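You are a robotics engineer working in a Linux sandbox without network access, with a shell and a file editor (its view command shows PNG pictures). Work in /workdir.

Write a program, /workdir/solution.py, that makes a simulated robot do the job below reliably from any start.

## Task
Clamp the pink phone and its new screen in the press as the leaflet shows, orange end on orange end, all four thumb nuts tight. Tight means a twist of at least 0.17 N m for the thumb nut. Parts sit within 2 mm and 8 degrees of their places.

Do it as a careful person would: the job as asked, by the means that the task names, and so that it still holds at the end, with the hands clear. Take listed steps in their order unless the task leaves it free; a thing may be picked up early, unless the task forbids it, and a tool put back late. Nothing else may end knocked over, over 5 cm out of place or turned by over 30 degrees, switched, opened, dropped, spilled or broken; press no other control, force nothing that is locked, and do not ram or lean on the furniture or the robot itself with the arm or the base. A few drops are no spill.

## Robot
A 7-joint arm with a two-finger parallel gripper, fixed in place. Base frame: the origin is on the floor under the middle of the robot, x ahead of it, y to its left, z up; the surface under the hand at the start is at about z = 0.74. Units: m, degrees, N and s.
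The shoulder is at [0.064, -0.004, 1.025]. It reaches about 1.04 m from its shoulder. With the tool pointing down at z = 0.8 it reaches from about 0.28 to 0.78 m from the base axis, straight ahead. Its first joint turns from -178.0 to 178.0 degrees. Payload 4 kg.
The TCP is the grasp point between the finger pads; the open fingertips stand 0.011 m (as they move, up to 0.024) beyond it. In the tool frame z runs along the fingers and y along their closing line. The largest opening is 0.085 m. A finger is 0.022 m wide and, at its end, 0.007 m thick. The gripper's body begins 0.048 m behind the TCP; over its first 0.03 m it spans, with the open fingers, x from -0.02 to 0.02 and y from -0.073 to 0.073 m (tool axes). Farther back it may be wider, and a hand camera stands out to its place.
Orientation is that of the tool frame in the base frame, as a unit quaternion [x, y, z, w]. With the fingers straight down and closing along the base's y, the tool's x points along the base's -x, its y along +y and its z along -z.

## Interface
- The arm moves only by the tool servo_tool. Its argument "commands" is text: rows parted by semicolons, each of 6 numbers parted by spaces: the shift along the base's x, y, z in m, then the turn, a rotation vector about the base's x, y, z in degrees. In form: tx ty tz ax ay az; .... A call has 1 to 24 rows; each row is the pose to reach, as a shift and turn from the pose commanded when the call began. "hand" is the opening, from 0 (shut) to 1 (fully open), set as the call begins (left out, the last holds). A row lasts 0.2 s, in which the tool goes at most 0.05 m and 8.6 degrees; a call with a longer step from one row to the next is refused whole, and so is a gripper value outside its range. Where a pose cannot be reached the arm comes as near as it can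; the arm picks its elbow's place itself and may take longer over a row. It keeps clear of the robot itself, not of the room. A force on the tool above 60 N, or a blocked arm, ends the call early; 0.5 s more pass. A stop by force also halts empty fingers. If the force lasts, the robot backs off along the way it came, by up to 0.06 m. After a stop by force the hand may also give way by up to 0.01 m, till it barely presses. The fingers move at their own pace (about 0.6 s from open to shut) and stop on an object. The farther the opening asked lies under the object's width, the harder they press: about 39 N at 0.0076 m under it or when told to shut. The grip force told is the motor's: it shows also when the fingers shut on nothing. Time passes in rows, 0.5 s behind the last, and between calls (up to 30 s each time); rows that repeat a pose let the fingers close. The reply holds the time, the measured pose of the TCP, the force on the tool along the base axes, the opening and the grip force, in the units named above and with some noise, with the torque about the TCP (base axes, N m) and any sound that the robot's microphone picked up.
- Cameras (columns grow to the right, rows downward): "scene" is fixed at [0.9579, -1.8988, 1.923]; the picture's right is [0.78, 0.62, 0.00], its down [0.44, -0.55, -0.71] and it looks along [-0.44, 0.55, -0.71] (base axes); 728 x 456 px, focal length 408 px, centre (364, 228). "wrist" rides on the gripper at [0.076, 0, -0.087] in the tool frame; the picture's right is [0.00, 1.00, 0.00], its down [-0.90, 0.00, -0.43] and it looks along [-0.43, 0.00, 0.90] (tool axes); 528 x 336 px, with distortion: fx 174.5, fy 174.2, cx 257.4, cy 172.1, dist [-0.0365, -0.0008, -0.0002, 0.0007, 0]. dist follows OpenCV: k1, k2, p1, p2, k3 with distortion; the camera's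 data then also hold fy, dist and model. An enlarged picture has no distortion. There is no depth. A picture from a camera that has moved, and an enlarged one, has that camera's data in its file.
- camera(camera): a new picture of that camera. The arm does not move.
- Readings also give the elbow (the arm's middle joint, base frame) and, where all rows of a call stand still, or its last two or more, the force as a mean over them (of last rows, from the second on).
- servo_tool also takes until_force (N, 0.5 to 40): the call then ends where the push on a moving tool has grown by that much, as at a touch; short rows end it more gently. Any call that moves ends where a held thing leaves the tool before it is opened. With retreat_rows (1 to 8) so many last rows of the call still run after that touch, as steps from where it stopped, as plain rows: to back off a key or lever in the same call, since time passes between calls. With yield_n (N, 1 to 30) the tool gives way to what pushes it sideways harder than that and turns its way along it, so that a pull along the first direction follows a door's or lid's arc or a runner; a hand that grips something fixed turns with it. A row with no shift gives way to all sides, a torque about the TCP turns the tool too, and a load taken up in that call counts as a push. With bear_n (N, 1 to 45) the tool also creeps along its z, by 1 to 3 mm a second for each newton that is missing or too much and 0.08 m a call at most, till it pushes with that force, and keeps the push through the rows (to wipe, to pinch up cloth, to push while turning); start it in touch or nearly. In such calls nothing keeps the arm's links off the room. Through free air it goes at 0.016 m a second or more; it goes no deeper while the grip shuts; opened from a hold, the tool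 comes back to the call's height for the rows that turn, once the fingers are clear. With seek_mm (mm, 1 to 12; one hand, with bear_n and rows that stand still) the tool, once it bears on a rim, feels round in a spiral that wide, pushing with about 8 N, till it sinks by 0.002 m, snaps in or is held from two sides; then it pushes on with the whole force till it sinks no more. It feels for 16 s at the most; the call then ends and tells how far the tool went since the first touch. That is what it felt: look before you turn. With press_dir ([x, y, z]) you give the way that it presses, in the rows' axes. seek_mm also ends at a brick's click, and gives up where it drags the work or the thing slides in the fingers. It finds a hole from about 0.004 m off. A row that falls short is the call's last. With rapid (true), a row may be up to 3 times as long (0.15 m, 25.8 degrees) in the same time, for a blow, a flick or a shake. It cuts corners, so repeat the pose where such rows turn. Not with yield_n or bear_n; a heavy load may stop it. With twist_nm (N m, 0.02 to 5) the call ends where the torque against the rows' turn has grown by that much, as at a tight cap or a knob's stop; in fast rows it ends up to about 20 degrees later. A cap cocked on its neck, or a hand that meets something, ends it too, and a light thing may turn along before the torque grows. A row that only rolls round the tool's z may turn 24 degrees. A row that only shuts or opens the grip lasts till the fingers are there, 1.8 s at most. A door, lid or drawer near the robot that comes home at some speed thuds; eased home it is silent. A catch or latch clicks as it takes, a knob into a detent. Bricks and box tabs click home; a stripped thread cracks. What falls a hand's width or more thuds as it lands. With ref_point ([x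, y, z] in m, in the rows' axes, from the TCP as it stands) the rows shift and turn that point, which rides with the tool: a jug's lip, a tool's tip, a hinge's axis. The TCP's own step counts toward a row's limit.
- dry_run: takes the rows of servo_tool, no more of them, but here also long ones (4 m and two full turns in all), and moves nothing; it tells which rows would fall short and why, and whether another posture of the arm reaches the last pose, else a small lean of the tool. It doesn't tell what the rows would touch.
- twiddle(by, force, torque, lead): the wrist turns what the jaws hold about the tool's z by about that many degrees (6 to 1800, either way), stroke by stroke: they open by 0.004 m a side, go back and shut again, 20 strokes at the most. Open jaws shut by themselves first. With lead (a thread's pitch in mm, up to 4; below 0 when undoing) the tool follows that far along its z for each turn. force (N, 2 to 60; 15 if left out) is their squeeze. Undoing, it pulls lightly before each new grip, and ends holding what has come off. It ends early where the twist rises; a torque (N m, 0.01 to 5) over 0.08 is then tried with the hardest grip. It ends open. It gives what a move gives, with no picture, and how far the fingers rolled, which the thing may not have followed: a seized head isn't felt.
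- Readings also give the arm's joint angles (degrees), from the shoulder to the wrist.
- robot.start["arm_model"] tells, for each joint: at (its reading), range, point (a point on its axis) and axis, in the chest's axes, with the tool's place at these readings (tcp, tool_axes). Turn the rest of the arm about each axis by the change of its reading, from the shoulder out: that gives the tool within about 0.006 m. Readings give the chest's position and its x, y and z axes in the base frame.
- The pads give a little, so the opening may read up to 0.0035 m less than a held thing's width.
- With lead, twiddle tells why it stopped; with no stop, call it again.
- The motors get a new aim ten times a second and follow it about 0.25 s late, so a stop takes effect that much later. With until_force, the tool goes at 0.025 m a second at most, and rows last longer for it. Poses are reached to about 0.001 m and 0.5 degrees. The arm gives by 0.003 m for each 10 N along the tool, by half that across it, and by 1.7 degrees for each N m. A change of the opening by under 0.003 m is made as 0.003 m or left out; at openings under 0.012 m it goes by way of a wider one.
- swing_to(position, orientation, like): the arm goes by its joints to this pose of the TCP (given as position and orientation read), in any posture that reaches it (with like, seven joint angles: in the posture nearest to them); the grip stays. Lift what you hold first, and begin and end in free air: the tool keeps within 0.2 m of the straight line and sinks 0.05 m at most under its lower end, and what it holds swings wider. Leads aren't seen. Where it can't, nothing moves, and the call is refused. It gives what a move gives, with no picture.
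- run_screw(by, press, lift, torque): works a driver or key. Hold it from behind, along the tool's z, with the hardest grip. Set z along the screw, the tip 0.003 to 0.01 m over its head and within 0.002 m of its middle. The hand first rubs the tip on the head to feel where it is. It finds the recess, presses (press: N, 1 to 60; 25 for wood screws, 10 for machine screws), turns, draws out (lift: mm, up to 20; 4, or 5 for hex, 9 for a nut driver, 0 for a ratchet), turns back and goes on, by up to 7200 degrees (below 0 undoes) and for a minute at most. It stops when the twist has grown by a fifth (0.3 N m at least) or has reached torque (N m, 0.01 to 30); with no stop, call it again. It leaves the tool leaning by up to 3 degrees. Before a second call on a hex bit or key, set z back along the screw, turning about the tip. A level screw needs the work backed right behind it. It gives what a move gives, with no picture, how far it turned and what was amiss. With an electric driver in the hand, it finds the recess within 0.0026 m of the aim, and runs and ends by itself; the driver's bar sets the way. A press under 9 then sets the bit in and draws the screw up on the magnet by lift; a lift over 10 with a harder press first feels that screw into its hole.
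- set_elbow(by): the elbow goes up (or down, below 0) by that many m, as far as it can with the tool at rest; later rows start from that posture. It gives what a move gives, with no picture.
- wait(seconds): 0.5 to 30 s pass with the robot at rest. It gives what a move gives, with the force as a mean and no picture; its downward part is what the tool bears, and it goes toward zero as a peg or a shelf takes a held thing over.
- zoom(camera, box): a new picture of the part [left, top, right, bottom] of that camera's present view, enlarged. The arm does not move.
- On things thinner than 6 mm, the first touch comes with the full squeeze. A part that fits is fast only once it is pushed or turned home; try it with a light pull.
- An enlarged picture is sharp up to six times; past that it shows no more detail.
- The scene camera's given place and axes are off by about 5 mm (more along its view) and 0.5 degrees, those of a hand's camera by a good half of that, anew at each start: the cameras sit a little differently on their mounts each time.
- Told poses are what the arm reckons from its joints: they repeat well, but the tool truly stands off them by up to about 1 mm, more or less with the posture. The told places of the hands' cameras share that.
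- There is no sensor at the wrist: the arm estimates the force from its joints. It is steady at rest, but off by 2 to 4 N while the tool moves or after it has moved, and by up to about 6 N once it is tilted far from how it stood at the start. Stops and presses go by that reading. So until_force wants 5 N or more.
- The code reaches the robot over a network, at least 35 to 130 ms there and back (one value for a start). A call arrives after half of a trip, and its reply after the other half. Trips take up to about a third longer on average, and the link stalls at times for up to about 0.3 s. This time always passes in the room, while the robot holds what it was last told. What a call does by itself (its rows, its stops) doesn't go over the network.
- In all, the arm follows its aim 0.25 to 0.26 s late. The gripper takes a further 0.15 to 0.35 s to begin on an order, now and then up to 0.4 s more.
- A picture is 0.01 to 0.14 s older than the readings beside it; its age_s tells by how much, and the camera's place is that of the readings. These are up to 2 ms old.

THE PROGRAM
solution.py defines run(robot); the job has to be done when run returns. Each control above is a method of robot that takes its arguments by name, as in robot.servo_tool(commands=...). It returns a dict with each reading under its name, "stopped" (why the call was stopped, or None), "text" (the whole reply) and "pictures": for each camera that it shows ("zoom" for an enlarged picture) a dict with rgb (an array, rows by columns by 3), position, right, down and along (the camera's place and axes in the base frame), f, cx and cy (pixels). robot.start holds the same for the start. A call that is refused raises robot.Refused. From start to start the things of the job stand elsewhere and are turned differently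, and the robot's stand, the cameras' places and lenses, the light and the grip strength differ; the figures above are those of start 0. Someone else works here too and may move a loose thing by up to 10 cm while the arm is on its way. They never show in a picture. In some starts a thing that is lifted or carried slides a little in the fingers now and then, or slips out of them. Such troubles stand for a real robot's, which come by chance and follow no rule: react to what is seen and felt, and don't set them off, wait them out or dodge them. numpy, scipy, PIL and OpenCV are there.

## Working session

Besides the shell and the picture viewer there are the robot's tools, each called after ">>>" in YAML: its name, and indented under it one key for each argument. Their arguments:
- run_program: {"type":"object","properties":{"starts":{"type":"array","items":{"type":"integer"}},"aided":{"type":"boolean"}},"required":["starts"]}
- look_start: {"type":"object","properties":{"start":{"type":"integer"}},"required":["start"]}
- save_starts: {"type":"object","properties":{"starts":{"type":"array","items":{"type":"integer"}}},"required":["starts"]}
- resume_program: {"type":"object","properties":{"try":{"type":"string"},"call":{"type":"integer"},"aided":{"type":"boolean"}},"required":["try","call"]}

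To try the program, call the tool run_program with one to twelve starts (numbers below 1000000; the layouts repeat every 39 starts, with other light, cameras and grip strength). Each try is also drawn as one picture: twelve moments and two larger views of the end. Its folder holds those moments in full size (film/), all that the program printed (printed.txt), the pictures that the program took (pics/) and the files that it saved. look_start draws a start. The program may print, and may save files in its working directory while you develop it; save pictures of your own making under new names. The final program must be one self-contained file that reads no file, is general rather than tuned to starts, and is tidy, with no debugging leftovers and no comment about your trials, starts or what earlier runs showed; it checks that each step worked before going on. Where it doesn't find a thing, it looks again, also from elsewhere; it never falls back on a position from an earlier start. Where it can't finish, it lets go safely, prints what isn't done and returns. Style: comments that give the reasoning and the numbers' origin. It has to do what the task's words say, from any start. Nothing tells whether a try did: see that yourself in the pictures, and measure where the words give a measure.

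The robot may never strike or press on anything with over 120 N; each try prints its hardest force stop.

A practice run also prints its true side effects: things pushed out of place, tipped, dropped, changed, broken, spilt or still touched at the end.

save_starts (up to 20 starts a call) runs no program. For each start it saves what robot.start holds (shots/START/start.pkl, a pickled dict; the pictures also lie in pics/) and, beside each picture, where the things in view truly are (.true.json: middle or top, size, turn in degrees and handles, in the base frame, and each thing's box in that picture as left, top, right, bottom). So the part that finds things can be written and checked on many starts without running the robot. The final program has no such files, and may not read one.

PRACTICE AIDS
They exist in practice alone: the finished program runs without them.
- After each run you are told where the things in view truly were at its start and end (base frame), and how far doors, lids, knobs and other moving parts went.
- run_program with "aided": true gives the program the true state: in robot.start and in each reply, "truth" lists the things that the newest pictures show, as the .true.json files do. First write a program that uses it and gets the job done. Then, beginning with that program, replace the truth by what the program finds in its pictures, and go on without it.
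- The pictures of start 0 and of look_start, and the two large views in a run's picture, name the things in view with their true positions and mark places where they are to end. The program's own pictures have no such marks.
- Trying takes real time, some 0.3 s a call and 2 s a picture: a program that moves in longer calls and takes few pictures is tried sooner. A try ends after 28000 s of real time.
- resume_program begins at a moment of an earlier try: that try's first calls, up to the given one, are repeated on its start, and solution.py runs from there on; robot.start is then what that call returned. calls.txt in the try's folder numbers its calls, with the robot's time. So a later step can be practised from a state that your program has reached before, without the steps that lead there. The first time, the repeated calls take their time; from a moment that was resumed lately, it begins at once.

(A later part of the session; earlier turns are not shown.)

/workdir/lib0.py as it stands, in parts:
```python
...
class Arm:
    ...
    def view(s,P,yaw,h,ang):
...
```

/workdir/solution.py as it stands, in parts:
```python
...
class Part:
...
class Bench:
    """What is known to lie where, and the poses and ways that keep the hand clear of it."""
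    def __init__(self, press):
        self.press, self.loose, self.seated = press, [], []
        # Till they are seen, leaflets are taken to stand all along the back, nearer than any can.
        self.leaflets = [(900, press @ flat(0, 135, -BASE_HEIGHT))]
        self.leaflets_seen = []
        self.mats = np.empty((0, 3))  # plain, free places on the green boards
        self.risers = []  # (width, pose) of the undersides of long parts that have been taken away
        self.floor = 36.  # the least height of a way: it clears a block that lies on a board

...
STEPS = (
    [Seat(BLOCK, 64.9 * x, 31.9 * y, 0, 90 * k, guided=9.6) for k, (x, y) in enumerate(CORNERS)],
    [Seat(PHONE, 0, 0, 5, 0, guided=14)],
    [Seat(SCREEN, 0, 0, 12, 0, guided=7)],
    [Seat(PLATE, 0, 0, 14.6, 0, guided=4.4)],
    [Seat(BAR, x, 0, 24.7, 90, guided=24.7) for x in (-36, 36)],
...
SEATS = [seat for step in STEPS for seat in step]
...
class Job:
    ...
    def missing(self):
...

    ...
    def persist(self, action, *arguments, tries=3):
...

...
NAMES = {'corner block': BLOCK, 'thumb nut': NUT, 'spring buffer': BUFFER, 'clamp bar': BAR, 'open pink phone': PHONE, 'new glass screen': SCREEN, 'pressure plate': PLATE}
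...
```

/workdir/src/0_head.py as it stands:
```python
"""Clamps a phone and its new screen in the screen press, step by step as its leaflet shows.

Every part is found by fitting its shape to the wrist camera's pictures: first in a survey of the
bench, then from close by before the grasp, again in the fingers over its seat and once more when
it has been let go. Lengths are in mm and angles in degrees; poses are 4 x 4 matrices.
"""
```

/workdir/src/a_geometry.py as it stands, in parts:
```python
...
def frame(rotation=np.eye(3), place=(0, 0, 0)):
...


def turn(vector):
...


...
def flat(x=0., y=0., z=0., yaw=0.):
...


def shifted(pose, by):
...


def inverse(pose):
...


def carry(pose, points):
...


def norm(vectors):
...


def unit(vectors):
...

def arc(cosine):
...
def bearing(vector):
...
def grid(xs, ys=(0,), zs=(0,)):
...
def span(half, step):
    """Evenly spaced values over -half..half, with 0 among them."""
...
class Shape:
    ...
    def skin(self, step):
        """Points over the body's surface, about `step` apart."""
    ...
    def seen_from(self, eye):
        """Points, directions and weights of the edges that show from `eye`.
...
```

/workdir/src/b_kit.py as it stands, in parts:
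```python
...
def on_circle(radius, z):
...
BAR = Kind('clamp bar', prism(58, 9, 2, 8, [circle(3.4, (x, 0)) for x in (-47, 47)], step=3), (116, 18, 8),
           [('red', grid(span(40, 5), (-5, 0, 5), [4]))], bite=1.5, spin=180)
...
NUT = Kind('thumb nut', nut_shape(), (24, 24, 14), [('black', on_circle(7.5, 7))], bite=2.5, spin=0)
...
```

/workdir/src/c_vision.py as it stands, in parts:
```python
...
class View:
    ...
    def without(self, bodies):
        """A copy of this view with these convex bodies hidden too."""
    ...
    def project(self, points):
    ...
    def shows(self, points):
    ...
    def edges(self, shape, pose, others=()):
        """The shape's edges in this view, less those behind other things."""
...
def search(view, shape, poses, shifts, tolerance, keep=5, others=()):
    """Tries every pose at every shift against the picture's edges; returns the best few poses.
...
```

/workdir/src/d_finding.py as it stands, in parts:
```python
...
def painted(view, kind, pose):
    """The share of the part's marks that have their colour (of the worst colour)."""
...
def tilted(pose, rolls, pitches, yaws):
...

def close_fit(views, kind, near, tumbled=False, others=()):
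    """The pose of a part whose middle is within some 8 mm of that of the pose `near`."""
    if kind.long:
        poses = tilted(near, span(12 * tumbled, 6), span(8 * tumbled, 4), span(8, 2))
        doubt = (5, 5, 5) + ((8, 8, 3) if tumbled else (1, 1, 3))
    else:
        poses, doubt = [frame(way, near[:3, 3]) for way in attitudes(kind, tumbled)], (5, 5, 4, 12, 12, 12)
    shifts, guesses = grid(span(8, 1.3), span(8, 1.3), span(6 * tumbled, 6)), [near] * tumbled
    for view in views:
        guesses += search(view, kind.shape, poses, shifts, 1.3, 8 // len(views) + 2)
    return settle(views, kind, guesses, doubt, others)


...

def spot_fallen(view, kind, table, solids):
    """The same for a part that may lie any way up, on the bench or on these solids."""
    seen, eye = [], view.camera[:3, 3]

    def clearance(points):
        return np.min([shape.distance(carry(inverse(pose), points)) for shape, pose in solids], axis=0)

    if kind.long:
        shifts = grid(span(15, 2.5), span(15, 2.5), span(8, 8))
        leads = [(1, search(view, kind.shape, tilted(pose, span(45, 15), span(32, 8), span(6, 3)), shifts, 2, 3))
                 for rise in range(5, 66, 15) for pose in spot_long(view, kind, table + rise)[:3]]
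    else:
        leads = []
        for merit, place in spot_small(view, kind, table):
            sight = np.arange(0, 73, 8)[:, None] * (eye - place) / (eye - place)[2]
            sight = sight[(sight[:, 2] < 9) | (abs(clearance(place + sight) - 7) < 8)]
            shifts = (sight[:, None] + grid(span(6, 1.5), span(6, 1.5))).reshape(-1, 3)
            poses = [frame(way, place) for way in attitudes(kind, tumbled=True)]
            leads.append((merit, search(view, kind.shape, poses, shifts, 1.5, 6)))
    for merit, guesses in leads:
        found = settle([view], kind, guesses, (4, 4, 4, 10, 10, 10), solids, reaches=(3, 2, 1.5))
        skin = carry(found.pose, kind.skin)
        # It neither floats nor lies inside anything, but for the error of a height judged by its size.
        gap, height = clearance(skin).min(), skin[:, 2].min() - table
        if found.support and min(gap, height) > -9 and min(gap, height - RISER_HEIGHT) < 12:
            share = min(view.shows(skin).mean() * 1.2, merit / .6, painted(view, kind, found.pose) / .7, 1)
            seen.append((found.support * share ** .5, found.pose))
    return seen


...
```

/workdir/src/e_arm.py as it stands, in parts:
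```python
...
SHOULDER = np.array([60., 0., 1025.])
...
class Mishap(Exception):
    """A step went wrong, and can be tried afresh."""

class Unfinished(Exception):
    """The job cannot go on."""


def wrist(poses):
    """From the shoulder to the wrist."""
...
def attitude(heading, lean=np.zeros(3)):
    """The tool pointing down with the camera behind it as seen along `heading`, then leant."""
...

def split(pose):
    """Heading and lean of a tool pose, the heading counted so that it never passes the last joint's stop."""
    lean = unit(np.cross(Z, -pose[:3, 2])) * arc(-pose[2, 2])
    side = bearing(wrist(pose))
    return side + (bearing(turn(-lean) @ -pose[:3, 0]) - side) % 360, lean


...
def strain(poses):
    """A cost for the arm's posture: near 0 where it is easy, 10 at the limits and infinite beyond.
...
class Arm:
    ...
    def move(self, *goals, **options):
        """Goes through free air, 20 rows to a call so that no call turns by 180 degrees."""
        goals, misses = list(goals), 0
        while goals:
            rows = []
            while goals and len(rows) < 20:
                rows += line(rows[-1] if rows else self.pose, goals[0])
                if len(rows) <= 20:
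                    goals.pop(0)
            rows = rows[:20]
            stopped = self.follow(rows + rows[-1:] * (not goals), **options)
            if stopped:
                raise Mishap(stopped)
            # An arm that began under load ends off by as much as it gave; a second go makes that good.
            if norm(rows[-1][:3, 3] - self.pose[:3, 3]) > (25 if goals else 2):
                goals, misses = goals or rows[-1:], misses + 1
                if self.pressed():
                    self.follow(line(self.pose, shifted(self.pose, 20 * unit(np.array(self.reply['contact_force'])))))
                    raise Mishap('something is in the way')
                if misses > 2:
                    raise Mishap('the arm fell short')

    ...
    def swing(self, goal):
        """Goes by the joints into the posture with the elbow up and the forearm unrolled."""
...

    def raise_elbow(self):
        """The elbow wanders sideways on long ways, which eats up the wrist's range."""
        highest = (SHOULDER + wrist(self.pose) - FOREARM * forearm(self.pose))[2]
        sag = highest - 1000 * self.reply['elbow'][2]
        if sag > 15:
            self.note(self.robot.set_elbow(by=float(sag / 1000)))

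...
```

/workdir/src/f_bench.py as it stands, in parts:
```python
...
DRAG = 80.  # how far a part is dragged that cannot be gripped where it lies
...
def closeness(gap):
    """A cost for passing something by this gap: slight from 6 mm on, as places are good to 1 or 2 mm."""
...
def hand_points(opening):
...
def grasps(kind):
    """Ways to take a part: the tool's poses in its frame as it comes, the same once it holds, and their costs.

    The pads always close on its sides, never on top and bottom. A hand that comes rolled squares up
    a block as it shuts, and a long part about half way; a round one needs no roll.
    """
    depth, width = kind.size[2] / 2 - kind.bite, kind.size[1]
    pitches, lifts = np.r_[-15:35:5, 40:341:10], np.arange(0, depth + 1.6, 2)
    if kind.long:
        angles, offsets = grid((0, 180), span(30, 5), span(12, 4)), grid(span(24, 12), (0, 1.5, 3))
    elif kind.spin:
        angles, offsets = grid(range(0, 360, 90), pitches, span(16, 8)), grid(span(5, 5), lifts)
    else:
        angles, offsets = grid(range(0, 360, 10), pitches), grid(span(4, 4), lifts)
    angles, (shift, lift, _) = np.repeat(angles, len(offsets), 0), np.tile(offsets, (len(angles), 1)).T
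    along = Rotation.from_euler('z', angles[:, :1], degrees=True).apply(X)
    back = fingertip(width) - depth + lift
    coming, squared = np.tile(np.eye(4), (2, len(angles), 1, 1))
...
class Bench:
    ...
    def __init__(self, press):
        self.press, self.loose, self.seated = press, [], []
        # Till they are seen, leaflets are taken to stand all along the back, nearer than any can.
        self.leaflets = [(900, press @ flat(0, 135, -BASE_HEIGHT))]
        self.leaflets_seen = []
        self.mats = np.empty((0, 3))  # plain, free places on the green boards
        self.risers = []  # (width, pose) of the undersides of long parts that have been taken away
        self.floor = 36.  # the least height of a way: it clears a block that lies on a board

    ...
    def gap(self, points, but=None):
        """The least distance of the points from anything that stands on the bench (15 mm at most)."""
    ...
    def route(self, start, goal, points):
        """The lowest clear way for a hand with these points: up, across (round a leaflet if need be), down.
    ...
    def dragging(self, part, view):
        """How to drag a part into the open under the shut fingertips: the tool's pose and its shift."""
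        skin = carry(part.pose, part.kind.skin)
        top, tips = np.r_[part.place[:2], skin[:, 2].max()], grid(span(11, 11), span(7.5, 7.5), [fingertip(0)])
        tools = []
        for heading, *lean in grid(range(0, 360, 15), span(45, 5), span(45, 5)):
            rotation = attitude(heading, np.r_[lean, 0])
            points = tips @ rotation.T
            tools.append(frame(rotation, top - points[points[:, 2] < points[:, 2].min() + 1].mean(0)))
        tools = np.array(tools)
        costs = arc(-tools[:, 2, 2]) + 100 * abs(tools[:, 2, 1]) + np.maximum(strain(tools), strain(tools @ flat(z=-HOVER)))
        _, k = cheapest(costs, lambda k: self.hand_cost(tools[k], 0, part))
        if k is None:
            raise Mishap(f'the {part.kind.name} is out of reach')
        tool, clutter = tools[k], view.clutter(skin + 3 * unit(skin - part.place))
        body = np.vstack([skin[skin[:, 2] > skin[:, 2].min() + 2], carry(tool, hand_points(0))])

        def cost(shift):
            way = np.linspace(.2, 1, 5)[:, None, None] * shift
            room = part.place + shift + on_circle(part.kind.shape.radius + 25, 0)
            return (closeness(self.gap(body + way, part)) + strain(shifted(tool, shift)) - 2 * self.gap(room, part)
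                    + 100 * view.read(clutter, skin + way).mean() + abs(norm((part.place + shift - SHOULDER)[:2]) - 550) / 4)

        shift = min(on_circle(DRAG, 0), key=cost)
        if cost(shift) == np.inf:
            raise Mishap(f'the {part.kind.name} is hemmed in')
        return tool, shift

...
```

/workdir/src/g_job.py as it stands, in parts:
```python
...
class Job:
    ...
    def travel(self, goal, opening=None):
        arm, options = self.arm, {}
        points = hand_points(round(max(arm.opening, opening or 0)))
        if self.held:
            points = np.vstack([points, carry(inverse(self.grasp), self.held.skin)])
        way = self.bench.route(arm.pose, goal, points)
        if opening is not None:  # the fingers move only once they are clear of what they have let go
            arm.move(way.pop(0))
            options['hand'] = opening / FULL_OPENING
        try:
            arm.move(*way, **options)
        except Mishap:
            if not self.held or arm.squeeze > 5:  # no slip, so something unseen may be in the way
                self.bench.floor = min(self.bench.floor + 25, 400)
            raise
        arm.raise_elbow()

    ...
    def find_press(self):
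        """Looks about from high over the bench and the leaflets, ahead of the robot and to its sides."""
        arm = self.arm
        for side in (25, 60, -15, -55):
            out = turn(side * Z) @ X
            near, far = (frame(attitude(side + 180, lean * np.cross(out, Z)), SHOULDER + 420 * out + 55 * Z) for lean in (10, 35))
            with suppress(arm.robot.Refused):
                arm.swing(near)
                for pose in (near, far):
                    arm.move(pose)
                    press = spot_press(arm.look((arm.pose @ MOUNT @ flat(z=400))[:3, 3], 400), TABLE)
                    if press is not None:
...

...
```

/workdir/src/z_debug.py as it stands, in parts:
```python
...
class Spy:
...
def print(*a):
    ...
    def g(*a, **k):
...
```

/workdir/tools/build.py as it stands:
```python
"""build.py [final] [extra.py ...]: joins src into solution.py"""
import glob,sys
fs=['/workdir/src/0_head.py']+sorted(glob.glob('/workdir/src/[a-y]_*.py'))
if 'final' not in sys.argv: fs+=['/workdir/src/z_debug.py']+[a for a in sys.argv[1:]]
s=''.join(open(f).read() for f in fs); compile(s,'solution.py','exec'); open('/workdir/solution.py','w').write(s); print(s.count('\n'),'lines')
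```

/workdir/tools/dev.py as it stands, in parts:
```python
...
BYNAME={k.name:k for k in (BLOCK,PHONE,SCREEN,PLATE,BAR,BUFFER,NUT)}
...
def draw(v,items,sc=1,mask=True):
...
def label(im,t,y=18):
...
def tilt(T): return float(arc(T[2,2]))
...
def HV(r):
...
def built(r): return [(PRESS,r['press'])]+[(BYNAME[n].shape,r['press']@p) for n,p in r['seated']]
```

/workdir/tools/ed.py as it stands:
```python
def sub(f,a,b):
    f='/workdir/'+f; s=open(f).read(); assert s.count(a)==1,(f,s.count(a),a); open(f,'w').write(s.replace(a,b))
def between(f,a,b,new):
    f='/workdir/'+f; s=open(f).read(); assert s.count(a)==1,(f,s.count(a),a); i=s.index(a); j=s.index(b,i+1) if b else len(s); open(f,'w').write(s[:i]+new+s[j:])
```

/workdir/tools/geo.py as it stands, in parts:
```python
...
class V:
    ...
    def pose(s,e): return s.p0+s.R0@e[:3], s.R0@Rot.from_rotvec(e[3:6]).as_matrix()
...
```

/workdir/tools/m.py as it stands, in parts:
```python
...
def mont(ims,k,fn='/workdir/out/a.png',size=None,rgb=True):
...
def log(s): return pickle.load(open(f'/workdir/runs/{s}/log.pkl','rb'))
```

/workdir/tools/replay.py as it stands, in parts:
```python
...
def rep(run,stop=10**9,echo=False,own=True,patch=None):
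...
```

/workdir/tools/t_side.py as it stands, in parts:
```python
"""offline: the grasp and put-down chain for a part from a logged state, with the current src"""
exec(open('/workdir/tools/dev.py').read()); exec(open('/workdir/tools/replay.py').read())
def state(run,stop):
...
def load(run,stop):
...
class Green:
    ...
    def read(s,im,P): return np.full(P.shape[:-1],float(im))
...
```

View /workdir/out/a.png

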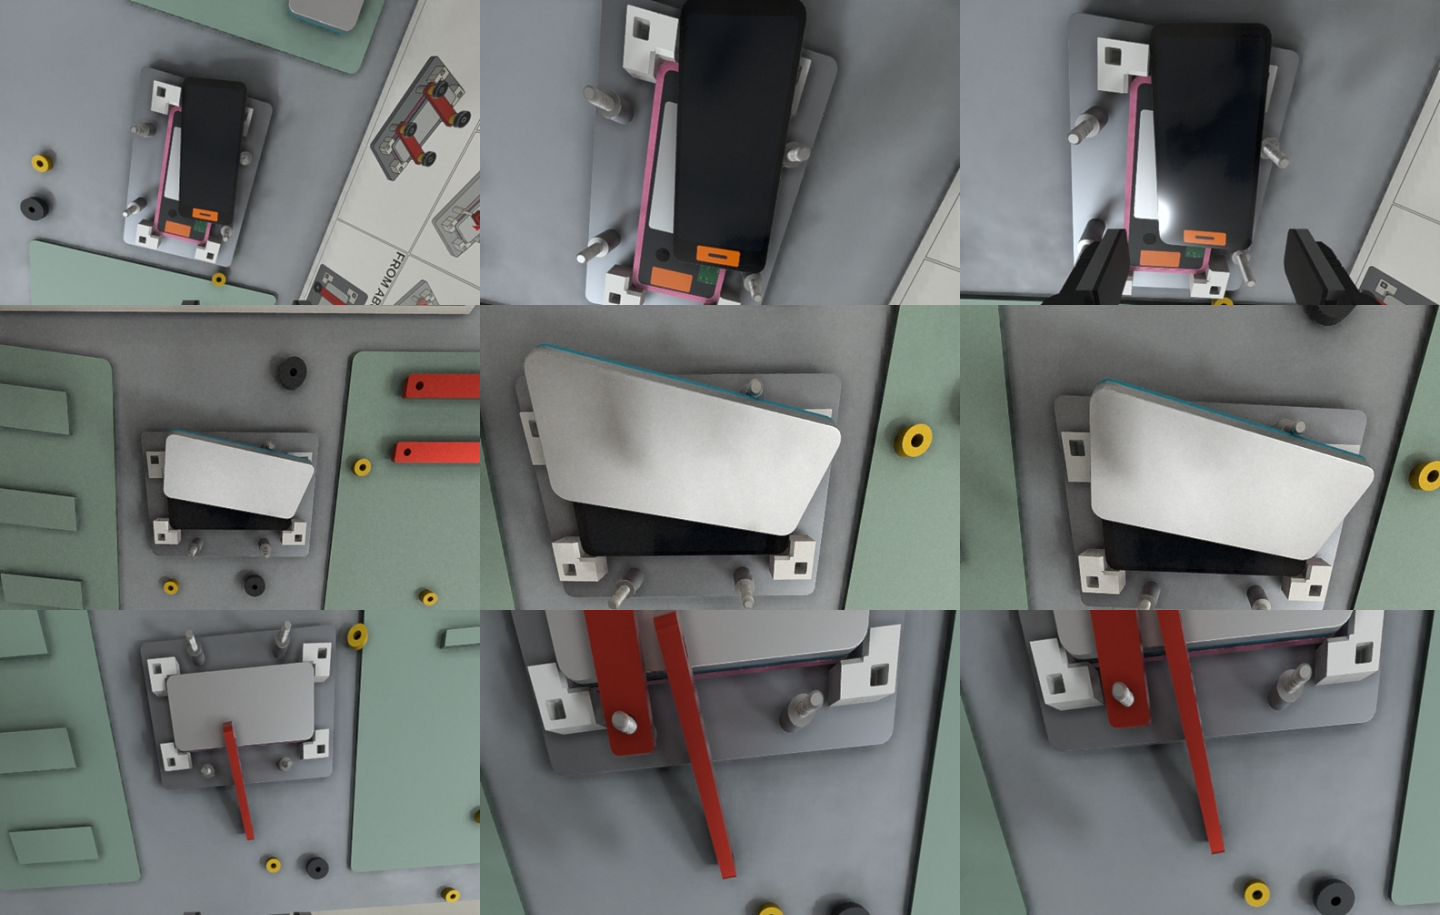

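```bash
cd /workdir && cat > tools/harvest_fallen.py <<'E'
"""harvest_fallen.py RUN...: the wide (spot_fallen) and close (tumbled close_fit) views with truth -> out/f_RUN.pkl"""
import sys,pickle,copy as cp
exec(open('/workdir/tools/replay.py').read())
import numpy as np
for run in sys.argv[1:]:
    out=[]
    def patch(g):
        V=g['View']; vi=V.__init__
        def i2(s,pic,tool,w,lens): vi(s,pic,tool,w,lens); s.src=dict(pic=pic,tool=tool,w=w)
        V.__init__=i2
        def rec(tag,views,kind,**k):
            b=g['JOB'].bench; ts=[t for t in g['SPY'].truth if g['NAMES'].get(t['name']) is kind]
            out.append(dict(tag=tag,run=run,n=g['SPY'].n,views=[v.src for v in views],kind=kind.name,lens=(views[0].lens.error,views[0].lens.white),press=b.press,leaflets=b.leaflets,mats=b.mats,
                seated=[(s.kind.name,s.pose) for s in b.seated],loose=[(p.kind.name,p.pose) for p in b.loose],truth=ts,**k))
        sf=g['spot_fallen']
        def sf2(view,kind,table,solids): rec('wide',[view],kind); return sf(view,kind,table,solids)
        g['spot_fallen']=sf2
        cf=g['close_fit']
        def cf2(views,kind,near,tumbled=False,others=()):
            if tumbled: rec('close',views,kind,near=near)
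            return cf(views,kind,near,tumbled,others)
        g['close_fit']=cf2
    rep(run,patch=patch); pickle.dump(out,open(f'/workdir/out/f_{run}.pkl','wb')); print(run,len(out),flush=True)
E
(OMP_NUM_THREADS=1 python3 tools/harvest_fallen.py 021_start{11,12,13,14} > out/hf1.txt 2>&1 &) ; OMP_NUM_THREADS=1 timeout 570 python3 tools/harvest_fallen.py 021_start{17,15,4,7}; cat out/hf1.txt; grep -h -B1 "left the tool" runs/02[01]_start*/dev.txt | grep -v Trying | cut -c1-110
```

```text
021_start17 16
021_start15 33
021_start4 28
021_start7 48
021_start11 62
021_start12 23
021_start13 37
[183]  took clamp bar lean 5 pitch 5 [ 0.49  0.   23.08] 17.90 18.80 [ 32  74   7  26  -2  79 -74]
[184]   stopped servo_tool stopped in row 7: the held thing left the tool; the commanded pose is now the measu
--
[289]  set_in False [-0.22  0.55  8.83] [ 0.07 -0.36  0.14] F [-1.7, -0.7, 0.5]
[291]   stopped servo_tool stopped in row 2: the held thing left the tool; the commanded pose is now the measu
--
[166]  took pressure plate lean 0 pitch 0 [ 0.62  0.   15.53] 58.00 17.10 [  63   66    9   46   -9   69 -106]
[167]   stopped servo_tool stopped in row 4: the held thing left the tool; the commanded pose is now the measu
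--
[104]  took corner block lean 0 pitch 0 [ 0.67  0.   18.49] 22.70 19.20 [ 40  40  -4 109   5  31  -6]
[105]   stopped servo_tool stopped in row 6: the held thing left the tool; the commanded pose is now the measu
--
[168]  took pressure plate lean 0 pitch 0 [-0.18  0.   15.69] 58.00 19.70 [  75   66   14   45  -14   70 -102]
[169]   stopped servo_tool stopped in row 8: the held thing left the tool; the commanded pose is now the measu
--
[264]  locate buffer 2 0.86 raw z 0.00 tilt 91.11 err [-1.  -0.4  1. ] tilt 89/90
[269]   stopped servo_tool stopped in row 1: the held thing left the tool; the commanded pose is now the measu
```

```bash
cd /workdir && cat > tools/t_fallen.py <<'E'
"""offline: spot_fallen / close_fit on harvested tumbled views. args: wide|close [long|small]"""
exec(open('/workdir/tools/dev.py').read())
F=[r for f in sorted(glob.glob('/workdir/out/f_*.pkl')) for r in pickle.load(open(f,'rb'))]
def fallen(r):
    """true centres of the parts of this kind that are not seated"""
    k=BYNAME[r['kind']]; S=[(r['press']@p)[:3,3] for n,p in r['seated'] if n==r['kind']]
    return [(np.multiply(t['centre'],1000),t['tilt']) for t in r['truth'] if all(norm(np.multiply(t['centre'],1000)-s)>4 for s in S)]
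def cases(tag,which):
    seen=set()
    for r in F:
        k=BYNAME[r['kind']]
        if r['tag']!=tag or which=='long' and not k.long or which=='small' and k.long: continue
        w=r['views'][-1]; eye=np.multiply(w['pic']['position'],1000); al=np.array(w['pic']['along'])
        T=fallen(r)
        if not T: continue
        c,t=min(T,key=lambda x:arc(unit(x[0]-eye)@al) if tag=='wide' else norm(x[0]-r['near'][:3,3]))
        if tag=='wide' and arc(unit(c-eye)@al)>28: continue
        key=(r['run'],r['kind'],*(c/6).round(),len(r['views']))
        if key in seen: continue
        seen.add(key); yield r,k,c,t,T
if __name__=='__main__':
    for r,k,c,t,T in cases(sys.argv[1],sys.argv[2]):
        vs=HV(r); t0=time.time(); table=r['press'][2,3]-14; head='%s %d %s t%.0f z%.0f'%(r['run'][9:],r['n'],k.name[-5:],t,c[2]-table)
        if r['tag']=='wide':
            v=vs[0].without([carry(r['press']@p,k.skin) for n,p in r['seated'] if n==k.name])
            S=sorted(spot_fallen(v,k,table,built(r)),key=lambda s:-s[0])
            o=[]
            for l,p in S[:3]:
                e=min((p[:3,3]-x for x,_ in T),key=lambda e:norm(e[:2])); o.append('%.2f(%s)'%(l,'%.0f,%.0f,t%.0f'%(norm(e[:2]),e[2],tilt(p)) if norm(e[:2])<30 else 'X'))
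            print(head,*o,'%.0fs'%(time.time()-t0),flush=True)
        else:
            f=close_fit(vs,k,r['near'],True,built(r))
            print(head,len(vs),'near',(r['near'][:3,3]-c).round(),'%.2f'%f.support,(f.pose[:3,3]-c).round(1),'t%.0f'%tilt(f.pose),'%.0fs'%(time.time()-t0),flush=True)
E
export OMP_NUM_THREADS=1; (timeout 550 python3 tools/t_fallen.py wide small > out/ws.txt &); timeout 550 python3 tools/t_fallen.py wide long; sleep 5; cat out/ws.txt
```

```text
11 156 creen t13 z33 0.86(4,-19,t8) 0.85(1,-6,t11) 0.83(1,-6,t12) 9s
11 248 p bar t93 z30 0.54(5,-19,t2) 0.50(5,-17,t13) 0.43(6,-4,t11) 9s
11 308 p bar t93 z30 0.70(17,29,t43) 0.69(6,-2,t42) 0.65(5,11,t29) 6s
13 159 creen t5 z32 0.91(1,0,t6) 0.91(1,0,t6) 0.90(1,1,t7) 7s
13 223 p bar t180 z9 0.96(2,0,t8) 0.96(2,1,t9) 0.96(2,1,t12) 10s
17 176 plate t29 z54 0.88(12,-41,t6) 0.88(1,-0,t29) 0.87(0,-0,t29) 8s
4 175 plate t11 z39 0.93(1,-1,t7) 0.87(1,-1,t7) 0.87(1,-1,t7) 7s
4 206 p bar t129 z31 0.94(1,1,t9) 0.94(2,-2,t6) 0.94(1,1,t9) 7s
7 173 plate t34 z41 0.94(1,1,t34) 0.93(1,1,t34) 0.93(1,1,t34) 7s
7 222 p bar t17 z34 0.91(1,3,t18) 0.91(2,1,t17) 0.90(1,3,t18) 5s
11 75 block t0 z23 0.87(1,1,t4) 0.81(3,5,t1) 0.64(1,0,t12) 6s
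11 308 uffer t0 z4 0.96(2,1,t167) 0.94(3,2,t179) 1s
11 308 uffer t0 z4 0.92(2,-2,t174) 0.88(2,2,t172) 0.87(0,1,t177) 1s
11 308 uffer t0 z9 0.95(2,3,t176) 0.93(2,-2,t157) 0.93(5,-5,t157) 1s
11 308 b nut t0 z6 0.95(2,4,t5) 0.71(X) 0.68(X) 3s
11 308 b nut t0 z6 0.95(X) 0.94(3,3,t3) 0.66(X) 2s
11 308 b nut t0 z6 0.89(3,9,t10) 0.78(X) 0.74(X) 3s
12 109 block t90 z11 0.80(1,7,t83) 0.55(X) 0.51(X) 5s
13 270 uffer t0 z5 0.98(2,-3,t7) 0.92(2,1,t176) 1s
17 75 block t0 z24 0.92(1,5,t179) 0.76(X) 0.65(X) 8s
4 57 block t20 z13 0.84(2,6,t20) 0.70(X) 0.64(10,-2,t92) 9s
4 253 uffer t90 z21 0.90(2,0,t12) 0.88(1,3,t85) 0s
4 268 uffer t180 z19 0.96(1,1,t178) 0.94(3,-5,t168) 0s
4 399 b nut t0 z21 0.83(X) 0.58(2,10,t29) 0.38(X) 1s
4 427 b nut t39 z10 0.79(X) 0.74(1,1,t40) 0.64(X) 2s
7 92 block t0 z9 0.87(2,3,t5) 0.82(0,-2,t7) 0.14(X) 3s
7 257 uffer t0 z5 0.89(1,2,t174) 0.85(1,9,t99) 1s
7 363 uffer t90 z7 0.67(4,17,t102) 0s
```

```bash
cd /workdir && python3 - <<'E'
import sys; sys.path.insert(0,'tools')
from m import *
np.set_printoptions(precision=0,suppress=True,linewidth=200)
L=log('021_start11')
for k in list(range(402,412))+[414,449]:
    n,kw,o=L[k]
    print(k,n,np.array(o['position'])*1000,np.array(o['joint angles']),np.array(o['contact_force']),len(kw.get('commands','').split(';')),kw.get('commands','').split(';')[-1],[l[:140] for l in o['text'].split('\n') if 'short' in l or 'reach' in l])
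E
```

```text
Traceback (most recent call last):
  File "<stdin>", line 7, in <module>
KeyError: 'position'
```

```bash
cd /workdir && cat > /tmp/t.py <<'E'
__name__='x'; exec(open('/workdir/tools/t_fallen.py').read())
ims=[]
for r,k,c,t,T in cases('wide','small'):
    if k is not NUT: continue
    v=HV(r)[0]; table=r['press'][2,3]-14; v=v.without([carry(r['press']@p,k.skin) for n,p in r['seated'] if n==k.name])
    for l,p in sorted(spot_fallen(v,k,table,built(r)),key=lambda s:-s[0])[:3]:
        if l<.55: continue
        im=draw(v,[(k.shape,p,built(r))],sc=3,mask=False); raw=draw(v,[],sc=3,mask=False); u=(v.project(p[:3,3])*3).astype(int)
        cut=lambda im:cv2.getRectSubPix(im,(150,150),tuple(map(float,u)))
        ims.append(label(np.vstack([cut(raw),cut(im)]),'%.2f z%.0f %s'%(l,p[2,3]-table,'ok' if min(norm((p[:3,3]-x)[:2]) for x,_ in T)<8 else 'X')))
mont(ims,7)
E
python3 /tmp/t.py
```

```text
(no output)
```

View /workdir/out/a.png

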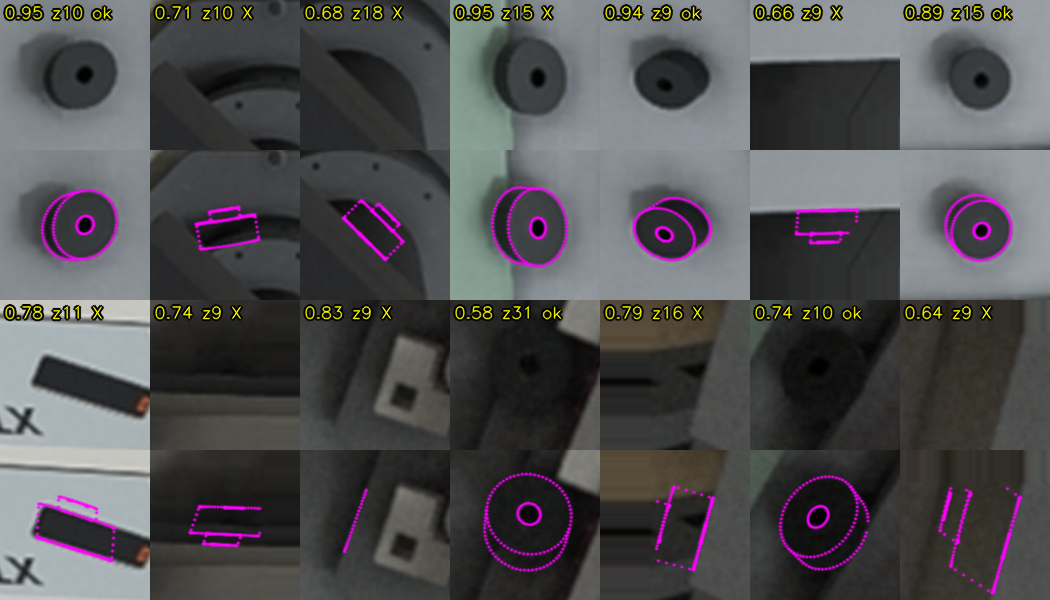

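```bash
cd /workdir && python3 - <<'E'
exec(open('tools/ed.py').read())
sub('src/d_finding.py',"""            share = min(view.shows(skin).mean() * 1.2, merit / .6, painted(view, kind, found.pose) / .7, 1)
""","""            shown = (view.edges(kind.shape, found.pose, solids)[2].sum()
                     / kind.shape.seen_from(carry(inverse(found.pose), eye))[2].sum())
            share = min(shown * 1.1, merit / .6, painted(view, kind, found.pose) / .7, 1)
""")
sub('src/d_finding.py',"""        shifts = grid(span(15, 2.5), span(15, 2.5), span(8, 8))
        leads = [(1, search(view, kind.shape, tilted(pose, span(45, 15), span(32, 8), span(6, 3)), shifts, 2, 3))
""","""        shifts, rolls = grid(span(15, 2.5), span(15, 2.5), span(8, 8)), span(90 if kind is BAR else 45, 15)
        leads = [(1, search(view, kind.shape, tilted(pose, rolls, span(32, 8), span(6, 3)), shifts, 2, 3))
""")
sub('src/f_bench.py',"grid((0, 180), span(30, 5), span(12, 4)), grid(span(24, 12), (0, 1.5, 3))","grid((0, 180), span(40, 5), span(12, 4)), grid(span(40, 8), (0, 1.5, 3))")
E
python3 - <<'E'
import sys; sys.path.insert(0,'tools')
from m import *
np.set_printoptions(precision=0,suppress=True,linewidth=200)
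L=log('021_start11')
for k in list(range(404,412))+[414,449]:
    n,kw,o=L[k]
    if n!='zoom': print(k,n,np.array(o['position'])*1000,np.array(o['joint angles']),np.array(o['contact_force']),len(kw.get('commands','').split(';')),kw.get('commands','').split(';')[-1],[l[:140] for l in o['text'].split('\n') if 'short' in l or 'reach' in l])
E
export OMP_NUM_THREADS=1; (timeout 550 python3 tools/t_fallen.py close long > out/ws.txt &); timeout 550 python3 tools/t_fallen.py wide long; sleep 5; cat out/ws.txt
```

```text
404 servo_tool [ 662.   35. 1024.] [163. -43. 138.  57.  28.  84.  28.] [-1.  0.  0.] 7 0.17076 -0.13155 0.00329 -3.21286 4.24723 -0.08826 []
405 set_elbow [ 662.   35. 1025.] [170. -40. 156.  56.  15.  81.  36.] [-1. -0. -0.] 1  []
407 servo_tool [ 662.   35. 1025.] [170. -40. 156.  56.  15.  81.  36.] [-1. -0. -1.] 2 0.00000 0.00000 0.00000 -0.00000 0.00000 -0.00000 []
408 servo_tool [ 722.  244. 1011.] [175. -64.  90.  51.  78.  90.  -3.] [-1.  0. -0.] 8 0.06716 0.24135 -0.01545 7.07974 -13.24873 -0.18363 ['out of reach, approached as far as the arm can: row 6 (row 6: joint 1 at its end (1 is at the shoulder); short by 0.033 m and 2.0 degrees)']
409 servo_tool [ 723.  245. 1012.] [175. -63.  93.  51.  75.  88.  -2.] [-1.  1. -1.] 2 0.00736 0.03215 -0.00225 0.79212 -1.51195 0.39994 ['out of reach, approached as far as the arm can: row 1 (row 1: joint 1 at its end (1 is at the shoulder); short by 0.032 m and 2.0 degrees)']
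410 servo_tool [ 722.  246. 1012.] [176. -63.  93.  51.  75.  88.  -2.] [-1.  1.  0.] 2 0.00676 0.03085 -0.00265 0.85255 -1.36405 0.41964 ['out of reach, approached as far as the arm can: row 1 (row 1: joint 1 at its end (1 is at the shoulder); short by 0.031 m and 2.0 degrees)']
411 servo_tool [ 722.  246. 1012.] [176. -63.  93.  51.  75.  88.  -2.] [-1.  0.  0.] 2 0.00000 0.00000 0.00000 0.00000 0.00000 -0.00000 []
414 servo_tool [ 561.  326. 1018.] [175. -57.  88.  75.  68.  88. -29.] [-2. -0.  1.] 7 -0.23718 0.12349 0.00466 0.05347 7.60141 1.62869 ['out of reach, approached as far as the arm can: row 1 (row 1: joint 1 at its end (1 is at the shoulder); short by 0.035 m and 1.0 degrees)']
449 servo_tool [ 498.  352. 1066.] [175. -47.  90.  78.  57.  83. -35.] [-2.  0. -0.] 2 -0.00110 0.00170 0.02590 -0.73709 0.20384 0.26617 ['out of reach, approached as far as the arm can: row 1 (row 1: joint 1 at its end (1 is at the shoulder); short by 0.022 m and 1.0 degrees)']
11 156 creen t13 z33 0.82(1,0,t14) 0.81(1,0,t14) 0.80(1,1,t15) 5s
11 248 p bar t93 z30 0.90(5,-2,t91) 0.85(2,-1,t90) 0.76(4,-17,t91) 12s
11 308 p bar t93 z30 0.91(2,-3,t86) 0.91(1,-3,t86) 0.90(1,-2,t86) 8s
13 159 creen t5 z32 0.91(1,0,t6) 0.91(1,0,t6) 0.90(1,1,t7) 6s
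13 223 p bar t180 z9 0.96(2,0,t8) 0.96(2,1,t9) 0.96(2,1,t12) 9s
14 173 plate t49 z54 0.90(1,-0,t49) 0.87(1,-1,t49) 0.65(7,-26,t42) 6s
14 187 plate t42 z51 0.96(0,-0,t41) 0.96(0,0,t41) 0.96(0,0,t41) 6s
14 201 plate t3 z37 0.93(1,2,t4) 0.93(0,1,t5) 0.93(0,1,t5) 7s
17 176 plate t29 z54 0.88(1,-0,t29) 0.87(0,-0,t29) 0.86(0,-0,t29) 7s
4 175 plate t11 z39 0.93(1,-1,t7) 0.87(1,-1,t7) 0.87(1,-1,t7) 9s
4 206 p bar t129 z31 0.94(1,1,t9) 0.94(2,-2,t6) 0.94(1,1,t9) 9s
7 173 plate t34 z41 0.94(1,1,t34) 0.93(1,1,t34) 0.93(1,1,t34) 9s
7 222 p bar t17 z34 0.91(1,3,t18) 0.91(2,1,t17) 0.90(1,3,t18) 9s
11 159 creen t13 z33 1 near [  3.  -2. -19.] 0.84 [  4.    1.3 -12.5] t13 0s
11 171 creen t13 z33 2 near [1. 0. 0.] 0.69 [0.9 0.4 2.8] t19 1s
11 200 creen t0 z12 1 near [ 1. -0.  1.] 0.95 [0.5 0.6 1.3] t1 0s
11 202 creen t0 z12 2 near [0. 1. 1.] 0.92 [0.6 0.6 1.2] t1 1s
11 311 p bar t93 z30 1 near [  7.  -6. -18.] 0.53 [  2.4  -0.7 -17.5] t10 0s
13 162 creen t5 z32 1 near [ 1. -1.  0.] 0.93 [ 0.7 -0.4  0.5] t5 0s
13 164 creen t5 z32 2 near [ 1. -0.  1.] 0.91 [ 0.8 -0.7  0. ] t4 1s
13 176 creen t0 z13 1 near [-3. -1.  0.] 0.99 [ 0.  -1.4  0.2] t0 0s
13 178 creen t0 z13 2 near [ 0. -1.  0.] 0.92 [ 0.3 -1.8  1.1] t1 1s
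13 226 p bar t180 z9 1 near [ 1. -2.  0.] 0.97 [ 1.  -1.2  0.7] t3 0s
13 228 p bar t180 z9 2 near [ 1. -1. -0.] 0.93 [ 1.1 -1.1  0.5] t3 1s
14 176 plate t49 z54 1 near [ 1.  1. -0.] 0.90 [ 0.5  0.3 -0.2] t49 1s
14 190 plate t42 z51 1 near [ 0.  0. -0.] 0.98 [0.2 0.3 0.3] t41 1s
14 204 plate t3 z37 1 near [ 0.  0. -0.] 0.98 [ 0.4 -0.   0.1] t3 0s
14 206 plate t3 z37 2 near [ 0. -0.  0.] 0.96 [ 0.3  0.1 -0. ] t3 1s
14 253 p bar t10 z13 1 near [ 1.  2. -5.] 0.95 [-0.   0.8  0.8] t9 1s
14 255 p bar t10 z13 2 near [-1.  1.  3.] 0.93 [0.1 0.9 0.5] t9 1s
17 179 plate t29 z54 1 near [  4. -11. -41.] 0.71 [  9.6  -6.4 -33.2] t26 0s
4 178 plate t11 z39 1 near [ 2.  0. -2.] 0.94 [0.6 0.5 0.4] t10 0s
4 180 plate t11 z39 2 near [1. 0. 0.] 0.84 [0.3 0.7 0.7] t10 1s
4 209 p bar t129 z31 1 near [ 1.  1. -2.] 0.88 [0.6 0.9 1. ] t50 1s
4 211 p bar t129 z31 2 near [1. 1. 1.] 0.86 [0.6 0.7 0.8] t51 1s
7 176 plate t34 z41 1 near [-1. -1.  0.] 0.88 [-0.3 -1.2  0.6] t34 0s
7 179 plate t34 z41 2 near [-0. -1.  1.] 0.84 [-0.5 -1.3  0.8] t35 1s
7 225 p bar t17 z34 1 near [-1. -1.  3.] 0.96 [-1.5 -1.   1.5] t18 0s
7 228 p bar t17 z34 2 near [-2. -1.  1.] 0.94 [-1.3 -1.2  0.9] t17 1s
```

```bash
cd /workdir && cat > tools/t_joints.py <<'E'
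import sys,glob; exec(open('/workdir/tools/dev.py').read())
for d in sorted(glob.glob(f'/workdir/runs/{sys.argv[1]}_start*')):
    L=log(d.split('/')[-1]); R=[]
    for k,(n,kw,o) in enumerate(L):
        if isinstance(o,dict) and 'position' in o and k>1:
            T=frame(Rotation.from_quat(o['orientation']).as_matrix(),np.multiply(o['position'],1000)); j=np.array(o['joint angles'])
            R.append((k,(j[0]-bearing(wrist(T))+180)%360-180,*j,norm(wrist(T)),n=='set_elbow'))
    R=np.array(R); k=abs(R[:,1]).argmax()
    print(d.split('start')[-1],R[k,:-1].round().astype(int).tolist(),'elbows',int(R[:,-1].sum()),'j2min %.0f'%R[:,3].min(),end=' | ')
    if len(sys.argv)>2 and d.endswith(sys.argv[2]):
        k=np.argmax(abs(R[:,1])>90); print(); print(R[k-10:k+3].round().astype(int))
E
python3 tools/t_joints.py 020; echo; python3 tools/t_joints.py 021 t11
```

```text
0 [68, 19, 64, 52, 36, 80, -33, 59, -66, 569] elbows 3 j2min 8 | 1 [389, 23, 65, 50, 42, 84, -36, 61, -170, 558] elbows 6 j2min 8 | 10 [297, 29, 69, 46, 49, 97, -40, 57, -176, 500] elbows 2 j2min -15 | 14 [67, 40, 53, 17, 51, 106, -16, 59, 18, 455] elbows 2 j2min 5 | 16 [362, 27, 64, 46, 46, 94, -39, 57, -170, 514] elbows 4 j2min 5 | 18 [378, 23, 61, 50, 43, 83, -37, 62, -170, 561] elbows 3 j2min 8 | 22 [331, 28, 64, 47, 48, 93, -40, 58, -173, 516] elbows 1 j2min 5 | 33 [85, 21, 92, 54, 42, 79, -38, 61, -89, 575] elbows 6 j2min 4 | 4 [61, -17, 20, 29, -24, 108, 16, 46, 85, 436] elbows 1 j2min 8 | 5 [353, 22, 60, 50, 41, 83, -35, 60, -167, 560] elbows 4 j2min 8 | 6 [347, 28, 71, 46, 48, 95, -40, 57, -174, 509] elbows 1 j2min 4 | 8 [98, 25, 71, 57, 49, 82, -25, 53, -70, 566] elbows 2 j2min 8 | 
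11 [405, 167, 170, -40, 156, 56, 15, 81, 36, 652] elbows 10 j2min -64 | 
[[382  16  32  35  31  67 -19  73  43 618   0]
 [384  16  32  35  31  67 -19  73  43 618   0]
 [385  11  30  47  30  49 -25  69  39 672   0]
 [387  11  30  47  30  49 -25  69  39 672   0]
 [388  15  73  37  30  62 -20  75   0 635   0]
 [390  15  73  37  30  62 -20  75   0 635   0]
 [391  27  90  12  33 100  -9  60  -9 483   0]
 [393  27  90  12  33 100  -9  60  -9 483   0]
 [394  41  90 -18  29 125  12  62 -21 357   0]
 [396  41  90 -18  29 125  12  62 -21 357   0]
 [397 100 110 -11  92 110  13  65  22 439   0]
 [399 100 110 -11  92 110  13  65  22 439   0]
 [400 131 152 -27 111  95  31  67  -2 508   0]]
12 [113, 32, 96, 34, 44, 139, 17, -6, -63, 282] elbows 3 j2min 8 | 13 [47, 30, 69, 45, 49, 100, -41, 55, -50, 488] elbows 7 j2min 8 | 14 [414, -24, -11, 42, -33, 127, 0, -17, 31, 338] elbows 4 j2min 5 | 15 [131, -28, -16, 39, -38, 129, -21, -10, 40, 325] elbows 4 j2min 4 | 17 [52, 22, 62, 54, 43, 81, -39, 61, -57, 569] elbows 4 j2min 8 | 4 [476, 19, 77, 49, 35, 80, -30, 60, -167, 571] elbows 3 j2min 8 | 7 [383, 27, 60, 39, 43, 96, -31, 57, 27, 502] elbows 13 j2min 3 | 
```

```bash
cd /workdir && python3 - <<'E'
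exec(open('tools/ed.py').read())
sub('src/e_arm.py','''class Unfinished(Exception):''','''class Stopped(Mishap):
    """A move was cut short: the hand has met something, or lost what it held."""


class Unfinished(Exception):''')
sub('src/e_arm.py',"raise Mishap(stopped)","raise Stopped(stopped)")
sub('src/e_arm.py',"raise Mishap('something is in the way')","raise Stopped('something is in the way')")
sub('src/e_arm.py','''def split(pose):''','''def lookout(side, lean=10):
    """A pose on this side of the robot that is higher than the leaflets, the camera facing outward."""
    out = turn(side * Z) @ X
    return frame(attitude(side + 180, lean * np.cross(out, Z)), SHOULDER + 420 * out + 55 * Z)


def split(pose):''')
sub('src/e_arm.py','''    def raise_elbow(self):''','''    def wound_up(self):
        """A way close to the base may leave the first joint turned away from the hand, towards its stop."""
        return abs(self.reply['joint angles'][0] - bearing(wrist(self.pose))) > 70

    def raise_elbow(self):''')
sub('src/g_job.py',"""            out = turn(side * Z) @ X
            near, far = (frame(attitude(side + 180, lean * np.cross(out, Z)), SHOULDER + 420 * out + 55 * Z) for lean in (10, 35))
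            with suppress(arm.robot.Refused):
                arm.swing(near)
                for pose in (near, far):
                    arm.move(pose)
""","""            with suppress(arm.robot.Refused):
                arm.swing(lookout(side))
                for lean in (10, 35):
                    arm.move(lookout(side, lean))
""")
sub('src/g_job.py',"""        way = self.bench.route(arm.pose, goal, points)
""","""        if arm.wound_up():
            post = lookout(np.clip(bearing(wrist(arm.pose)), -15, 60))
            with suppress(Mishap):  # it may well fall short sideways; only the height matters for a swing
                arm.move(*self.bench.route(arm.pose, post, points))
            if arm.pose[2, 3] > post[2, 3] - 30:
                arm.swing(post)
        way = self.bench.route(arm.pose, goal, points)
""")
sub('src/g_job.py',"""        except Mishap:
            if not self.held or""","""        except Stopped:
            if not self.held or""")
between('src/f_bench.py',"        body = np.vstack([skin[skin[:, 2] > skin[:, 2].min() + 2]","        if cost(shift) == np.inf:",'''        body, hand = skin[skin[:, 2] > skin[:, 2].min() + 2], carry(tool, hand_points(0))

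        def cost(shift):
            way = np.linspace(.2, 1, 5)[:, None, None] * shift
            room = part.place + shift + on_circle(part.kind.shape.radius + 25, 0)
            # If the part is blocked the tips only slide over it; what is tried then is left to chance, so as to vary.
            blocked = min(closeness(self.gap(body + way, part)), self.chance.uniform(100, 200))
            # Along its axis a round part does not roll, and one that stands on edge falls flat.
            return (closeness(self.gap(hand + way, part)) + blocked + strain(shifted(tool, shift)) - 2 * self.gap(room, part)
                    + 100 * view.read(clutter, skin + way).mean() - abs(shift @ part.pose[:3, 2]) / 3
                    + abs(norm((part.place + shift - SHOULDER)[:2]) - 550) / 4 - norm(shift) / 2)

        shift = min(np.vstack([on_circle(DRAG, 0), on_circle(DRAG / 3, 0)]), key=cost)
''')
sub('src/f_bench.py',"""        self.floor = 36.""","""        self.chance = np.random.default_rng(0)
        self.floor = 36.""")
E
python3 tools/build.py; grep -n "" runs/021_start11/calls.txt | sed -n '398,404p' | cut -c1-120
```

```text
1782 lines
398:398 712.0 s zoom
399:399 713.0 s servo_tool
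400:400 714.8 s servo_tool
401:401 716.7 s set_elbow
402:402 716.8 s zoom
403:403 717.8 s servo_tool
404:404 719.8 s servo_tool
```

```bash
cd /workdir && cat > tools/resume.py <<'E'
"""resume.py RUN CALL [extra..]: builds solution.py that goes on from the state the Job of RUN had after CALL (pick a call that ends a mount attempt)"""
import sys,pickle,base64,os,subprocess
exec(open('/workdir/tools/replay.py').read())
run,call=sys.argv[1],int(sys.argv[2]); f=f'/workdir/out/r_{run}_{call}.pkl'
if not os.path.exists(f):
    snap={}
    def patch(g):
        m=g['Job'].mount
        def m2(j,seats):
            if g['SPY'].n<=call:
                b=j.bench; snap.update(n=g['SPY'].n,lens=(j.arm.lens.error,j.arm.lens.white),b={k:getattr(b,k) for k in('press','leaflets','leaflets_seen','mats')},risers=list(b.risers),
                  loose=[(p.kind.name,p.pose,p.likeness,p.tumbled) for p in b.loose],seated=[g['SEATS'].index(s) for s in b.seated],held=j.held and j.held.name,grasp=j.grasp,strays=list(j.strays))
            return m(j,seats)
        g['Job'].mount=m2
    rep(run,call+1,patch=patch); pickle.dump(snap,open(f,'wb'))
S=pickle.load(open(f,'rb')); S['b']['mats']=S['b']['mats'].round(); print('state of call',S['n'])
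import zlib
open('/workdir/out/_resume.py','w').write('''
import base64,zlib
_S=pickle.loads(zlib.decompress(base64.b64decode(%r)))
def _run(robot):
    K={k.name:k for k in NAMES.values()}; j=Job(robot); j.arm.lens.error,j.arm.lens.white=_S['lens']; b=j.bench=Bench(_S['b']['press']); b.__dict__.update(_S['b']); b.risers=_S['risers']
    b.loose=[Part(K[n],*r) for n,*r in _S['loose']]; b.seated=[SEATS[i] for i in _S['seated']]; j.held=K.get(_S['held']); j.grasp=_S['grasp']; j.strays=_S['strays']
    try:
        for _ in range(%d):
            step=next(s for s in STEPS if j.missing()[0] in s)
            j.persist(j.mount,[s for s in step if s in j.missing()],tries=12)
            if not j.missing(): break
    except Unfinished: print('Not done')
'''%(base64.b64encode(zlib.compress(pickle.dumps(S))),int(os.environ.get('N',1))))
subprocess.run(['python3','/workdir/tools/build.py','/workdir/out/_resume.py']+sys.argv[3:])
E
python3 tools/resume.py 021_start11 414
```

```text
1794 lines
state of call 414
```

>>> resume_program:
  try: "021_start11"
  call: 414
  aided: true

```text
start 11: the program ran to its end; ended at 1142 s after 213 calls; force stops 0; side effects: none; picture: runs/022_start11/film.png
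truly, at the start (base frame, m): corner block middle [0.544, 0.364, 0.749], turned 122.0 degrees; corner block middle [0.553, 0.11, 0.754], turned 96.0 degrees; corner block middle [0.577, 0.322, 0.752], turned -151.0 degrees; corner block middle [0.39, 0.223, 0.749], turned 20.0 degrees; open pink phone middle [0.205, 0.397, 0.755], turned -46.0 degrees; new glass screen middle [0.273, 0.463, 0.753], turned -46.0 degrees; pressure plate middle [0.34, 0.53, 0.757], turned -46.0 degrees; clamp bar middle [0.621, 0.199, 0.756], turned -45.0 degrees; clamp bar middle [0.66, 0.238, 0.756], turned -45.0 degrees; spring buffer middle [0.531, 0.062, 0.75], turned 177.0 degrees; spring buffer middle [0.344, 0.197, 0.745], turned -31.0 degrees; spring buffer middle [0.453, 0.01, 0.745], turned -81.0 degrees; spring buffer middle [0.548, 0.283, 0.748], turned -45.0 degrees; thumb nut middle [0.374, 0.157, 0.747], turned 114.0 degrees; thumb nut middle [0.535, -0.046, 0.747], turned 58.0 degrees; thumb nut middle [0.707, 0.128, 0.75], turned -127.0 degrees
truly, at the end (base frame, m): corner block middle [0.366, 0.345, 0.764], turned 136.0 degrees; corner block middle [0.412, 0.39, 0.764], turned 44.0 degrees; corner block middle [0.458, 0.253, 0.764], turned -134.0 degrees; corner block middle [0.503, 0.299, 0.764], turned -49.0 degrees; open pink phone middle [0.435, 0.322, 0.762], turned -45.0 degrees; new glass screen middle [0.435, 0.323, 0.767], turned -45.0 degrees; pressure plate middle [0.435, 0.323, 0.774], turned -45.0 degrees; clamp bar middle [0.46, 0.296, 0.783], turned -135.0 degrees; clamp bar middle [0.409, 0.348, 0.783], turned 45.0 degrees; spring buffer middle [0.531, 0.062, 0.75], turned 177.0 degrees; spring buffer middle [0.344, 0.197, 0.745], turned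 -31.0 degrees; spring buffer middle [0.548, 0.283, 0.748], turned -45.0 degrees; thumb nut middle [0.374, 0.157, 0.747], turned 114.0 degrees; thumb nut middle [0.743, 0.243, 0.747], turned 116.0 degrees; thumb nut middle [0.535, -0.046, 0.747], turned 58.0 degrees; thumb nut middle [0.707, 0.128, 0.75], turned -127.0 degrees
cpu 154 mishaps 11 []
```

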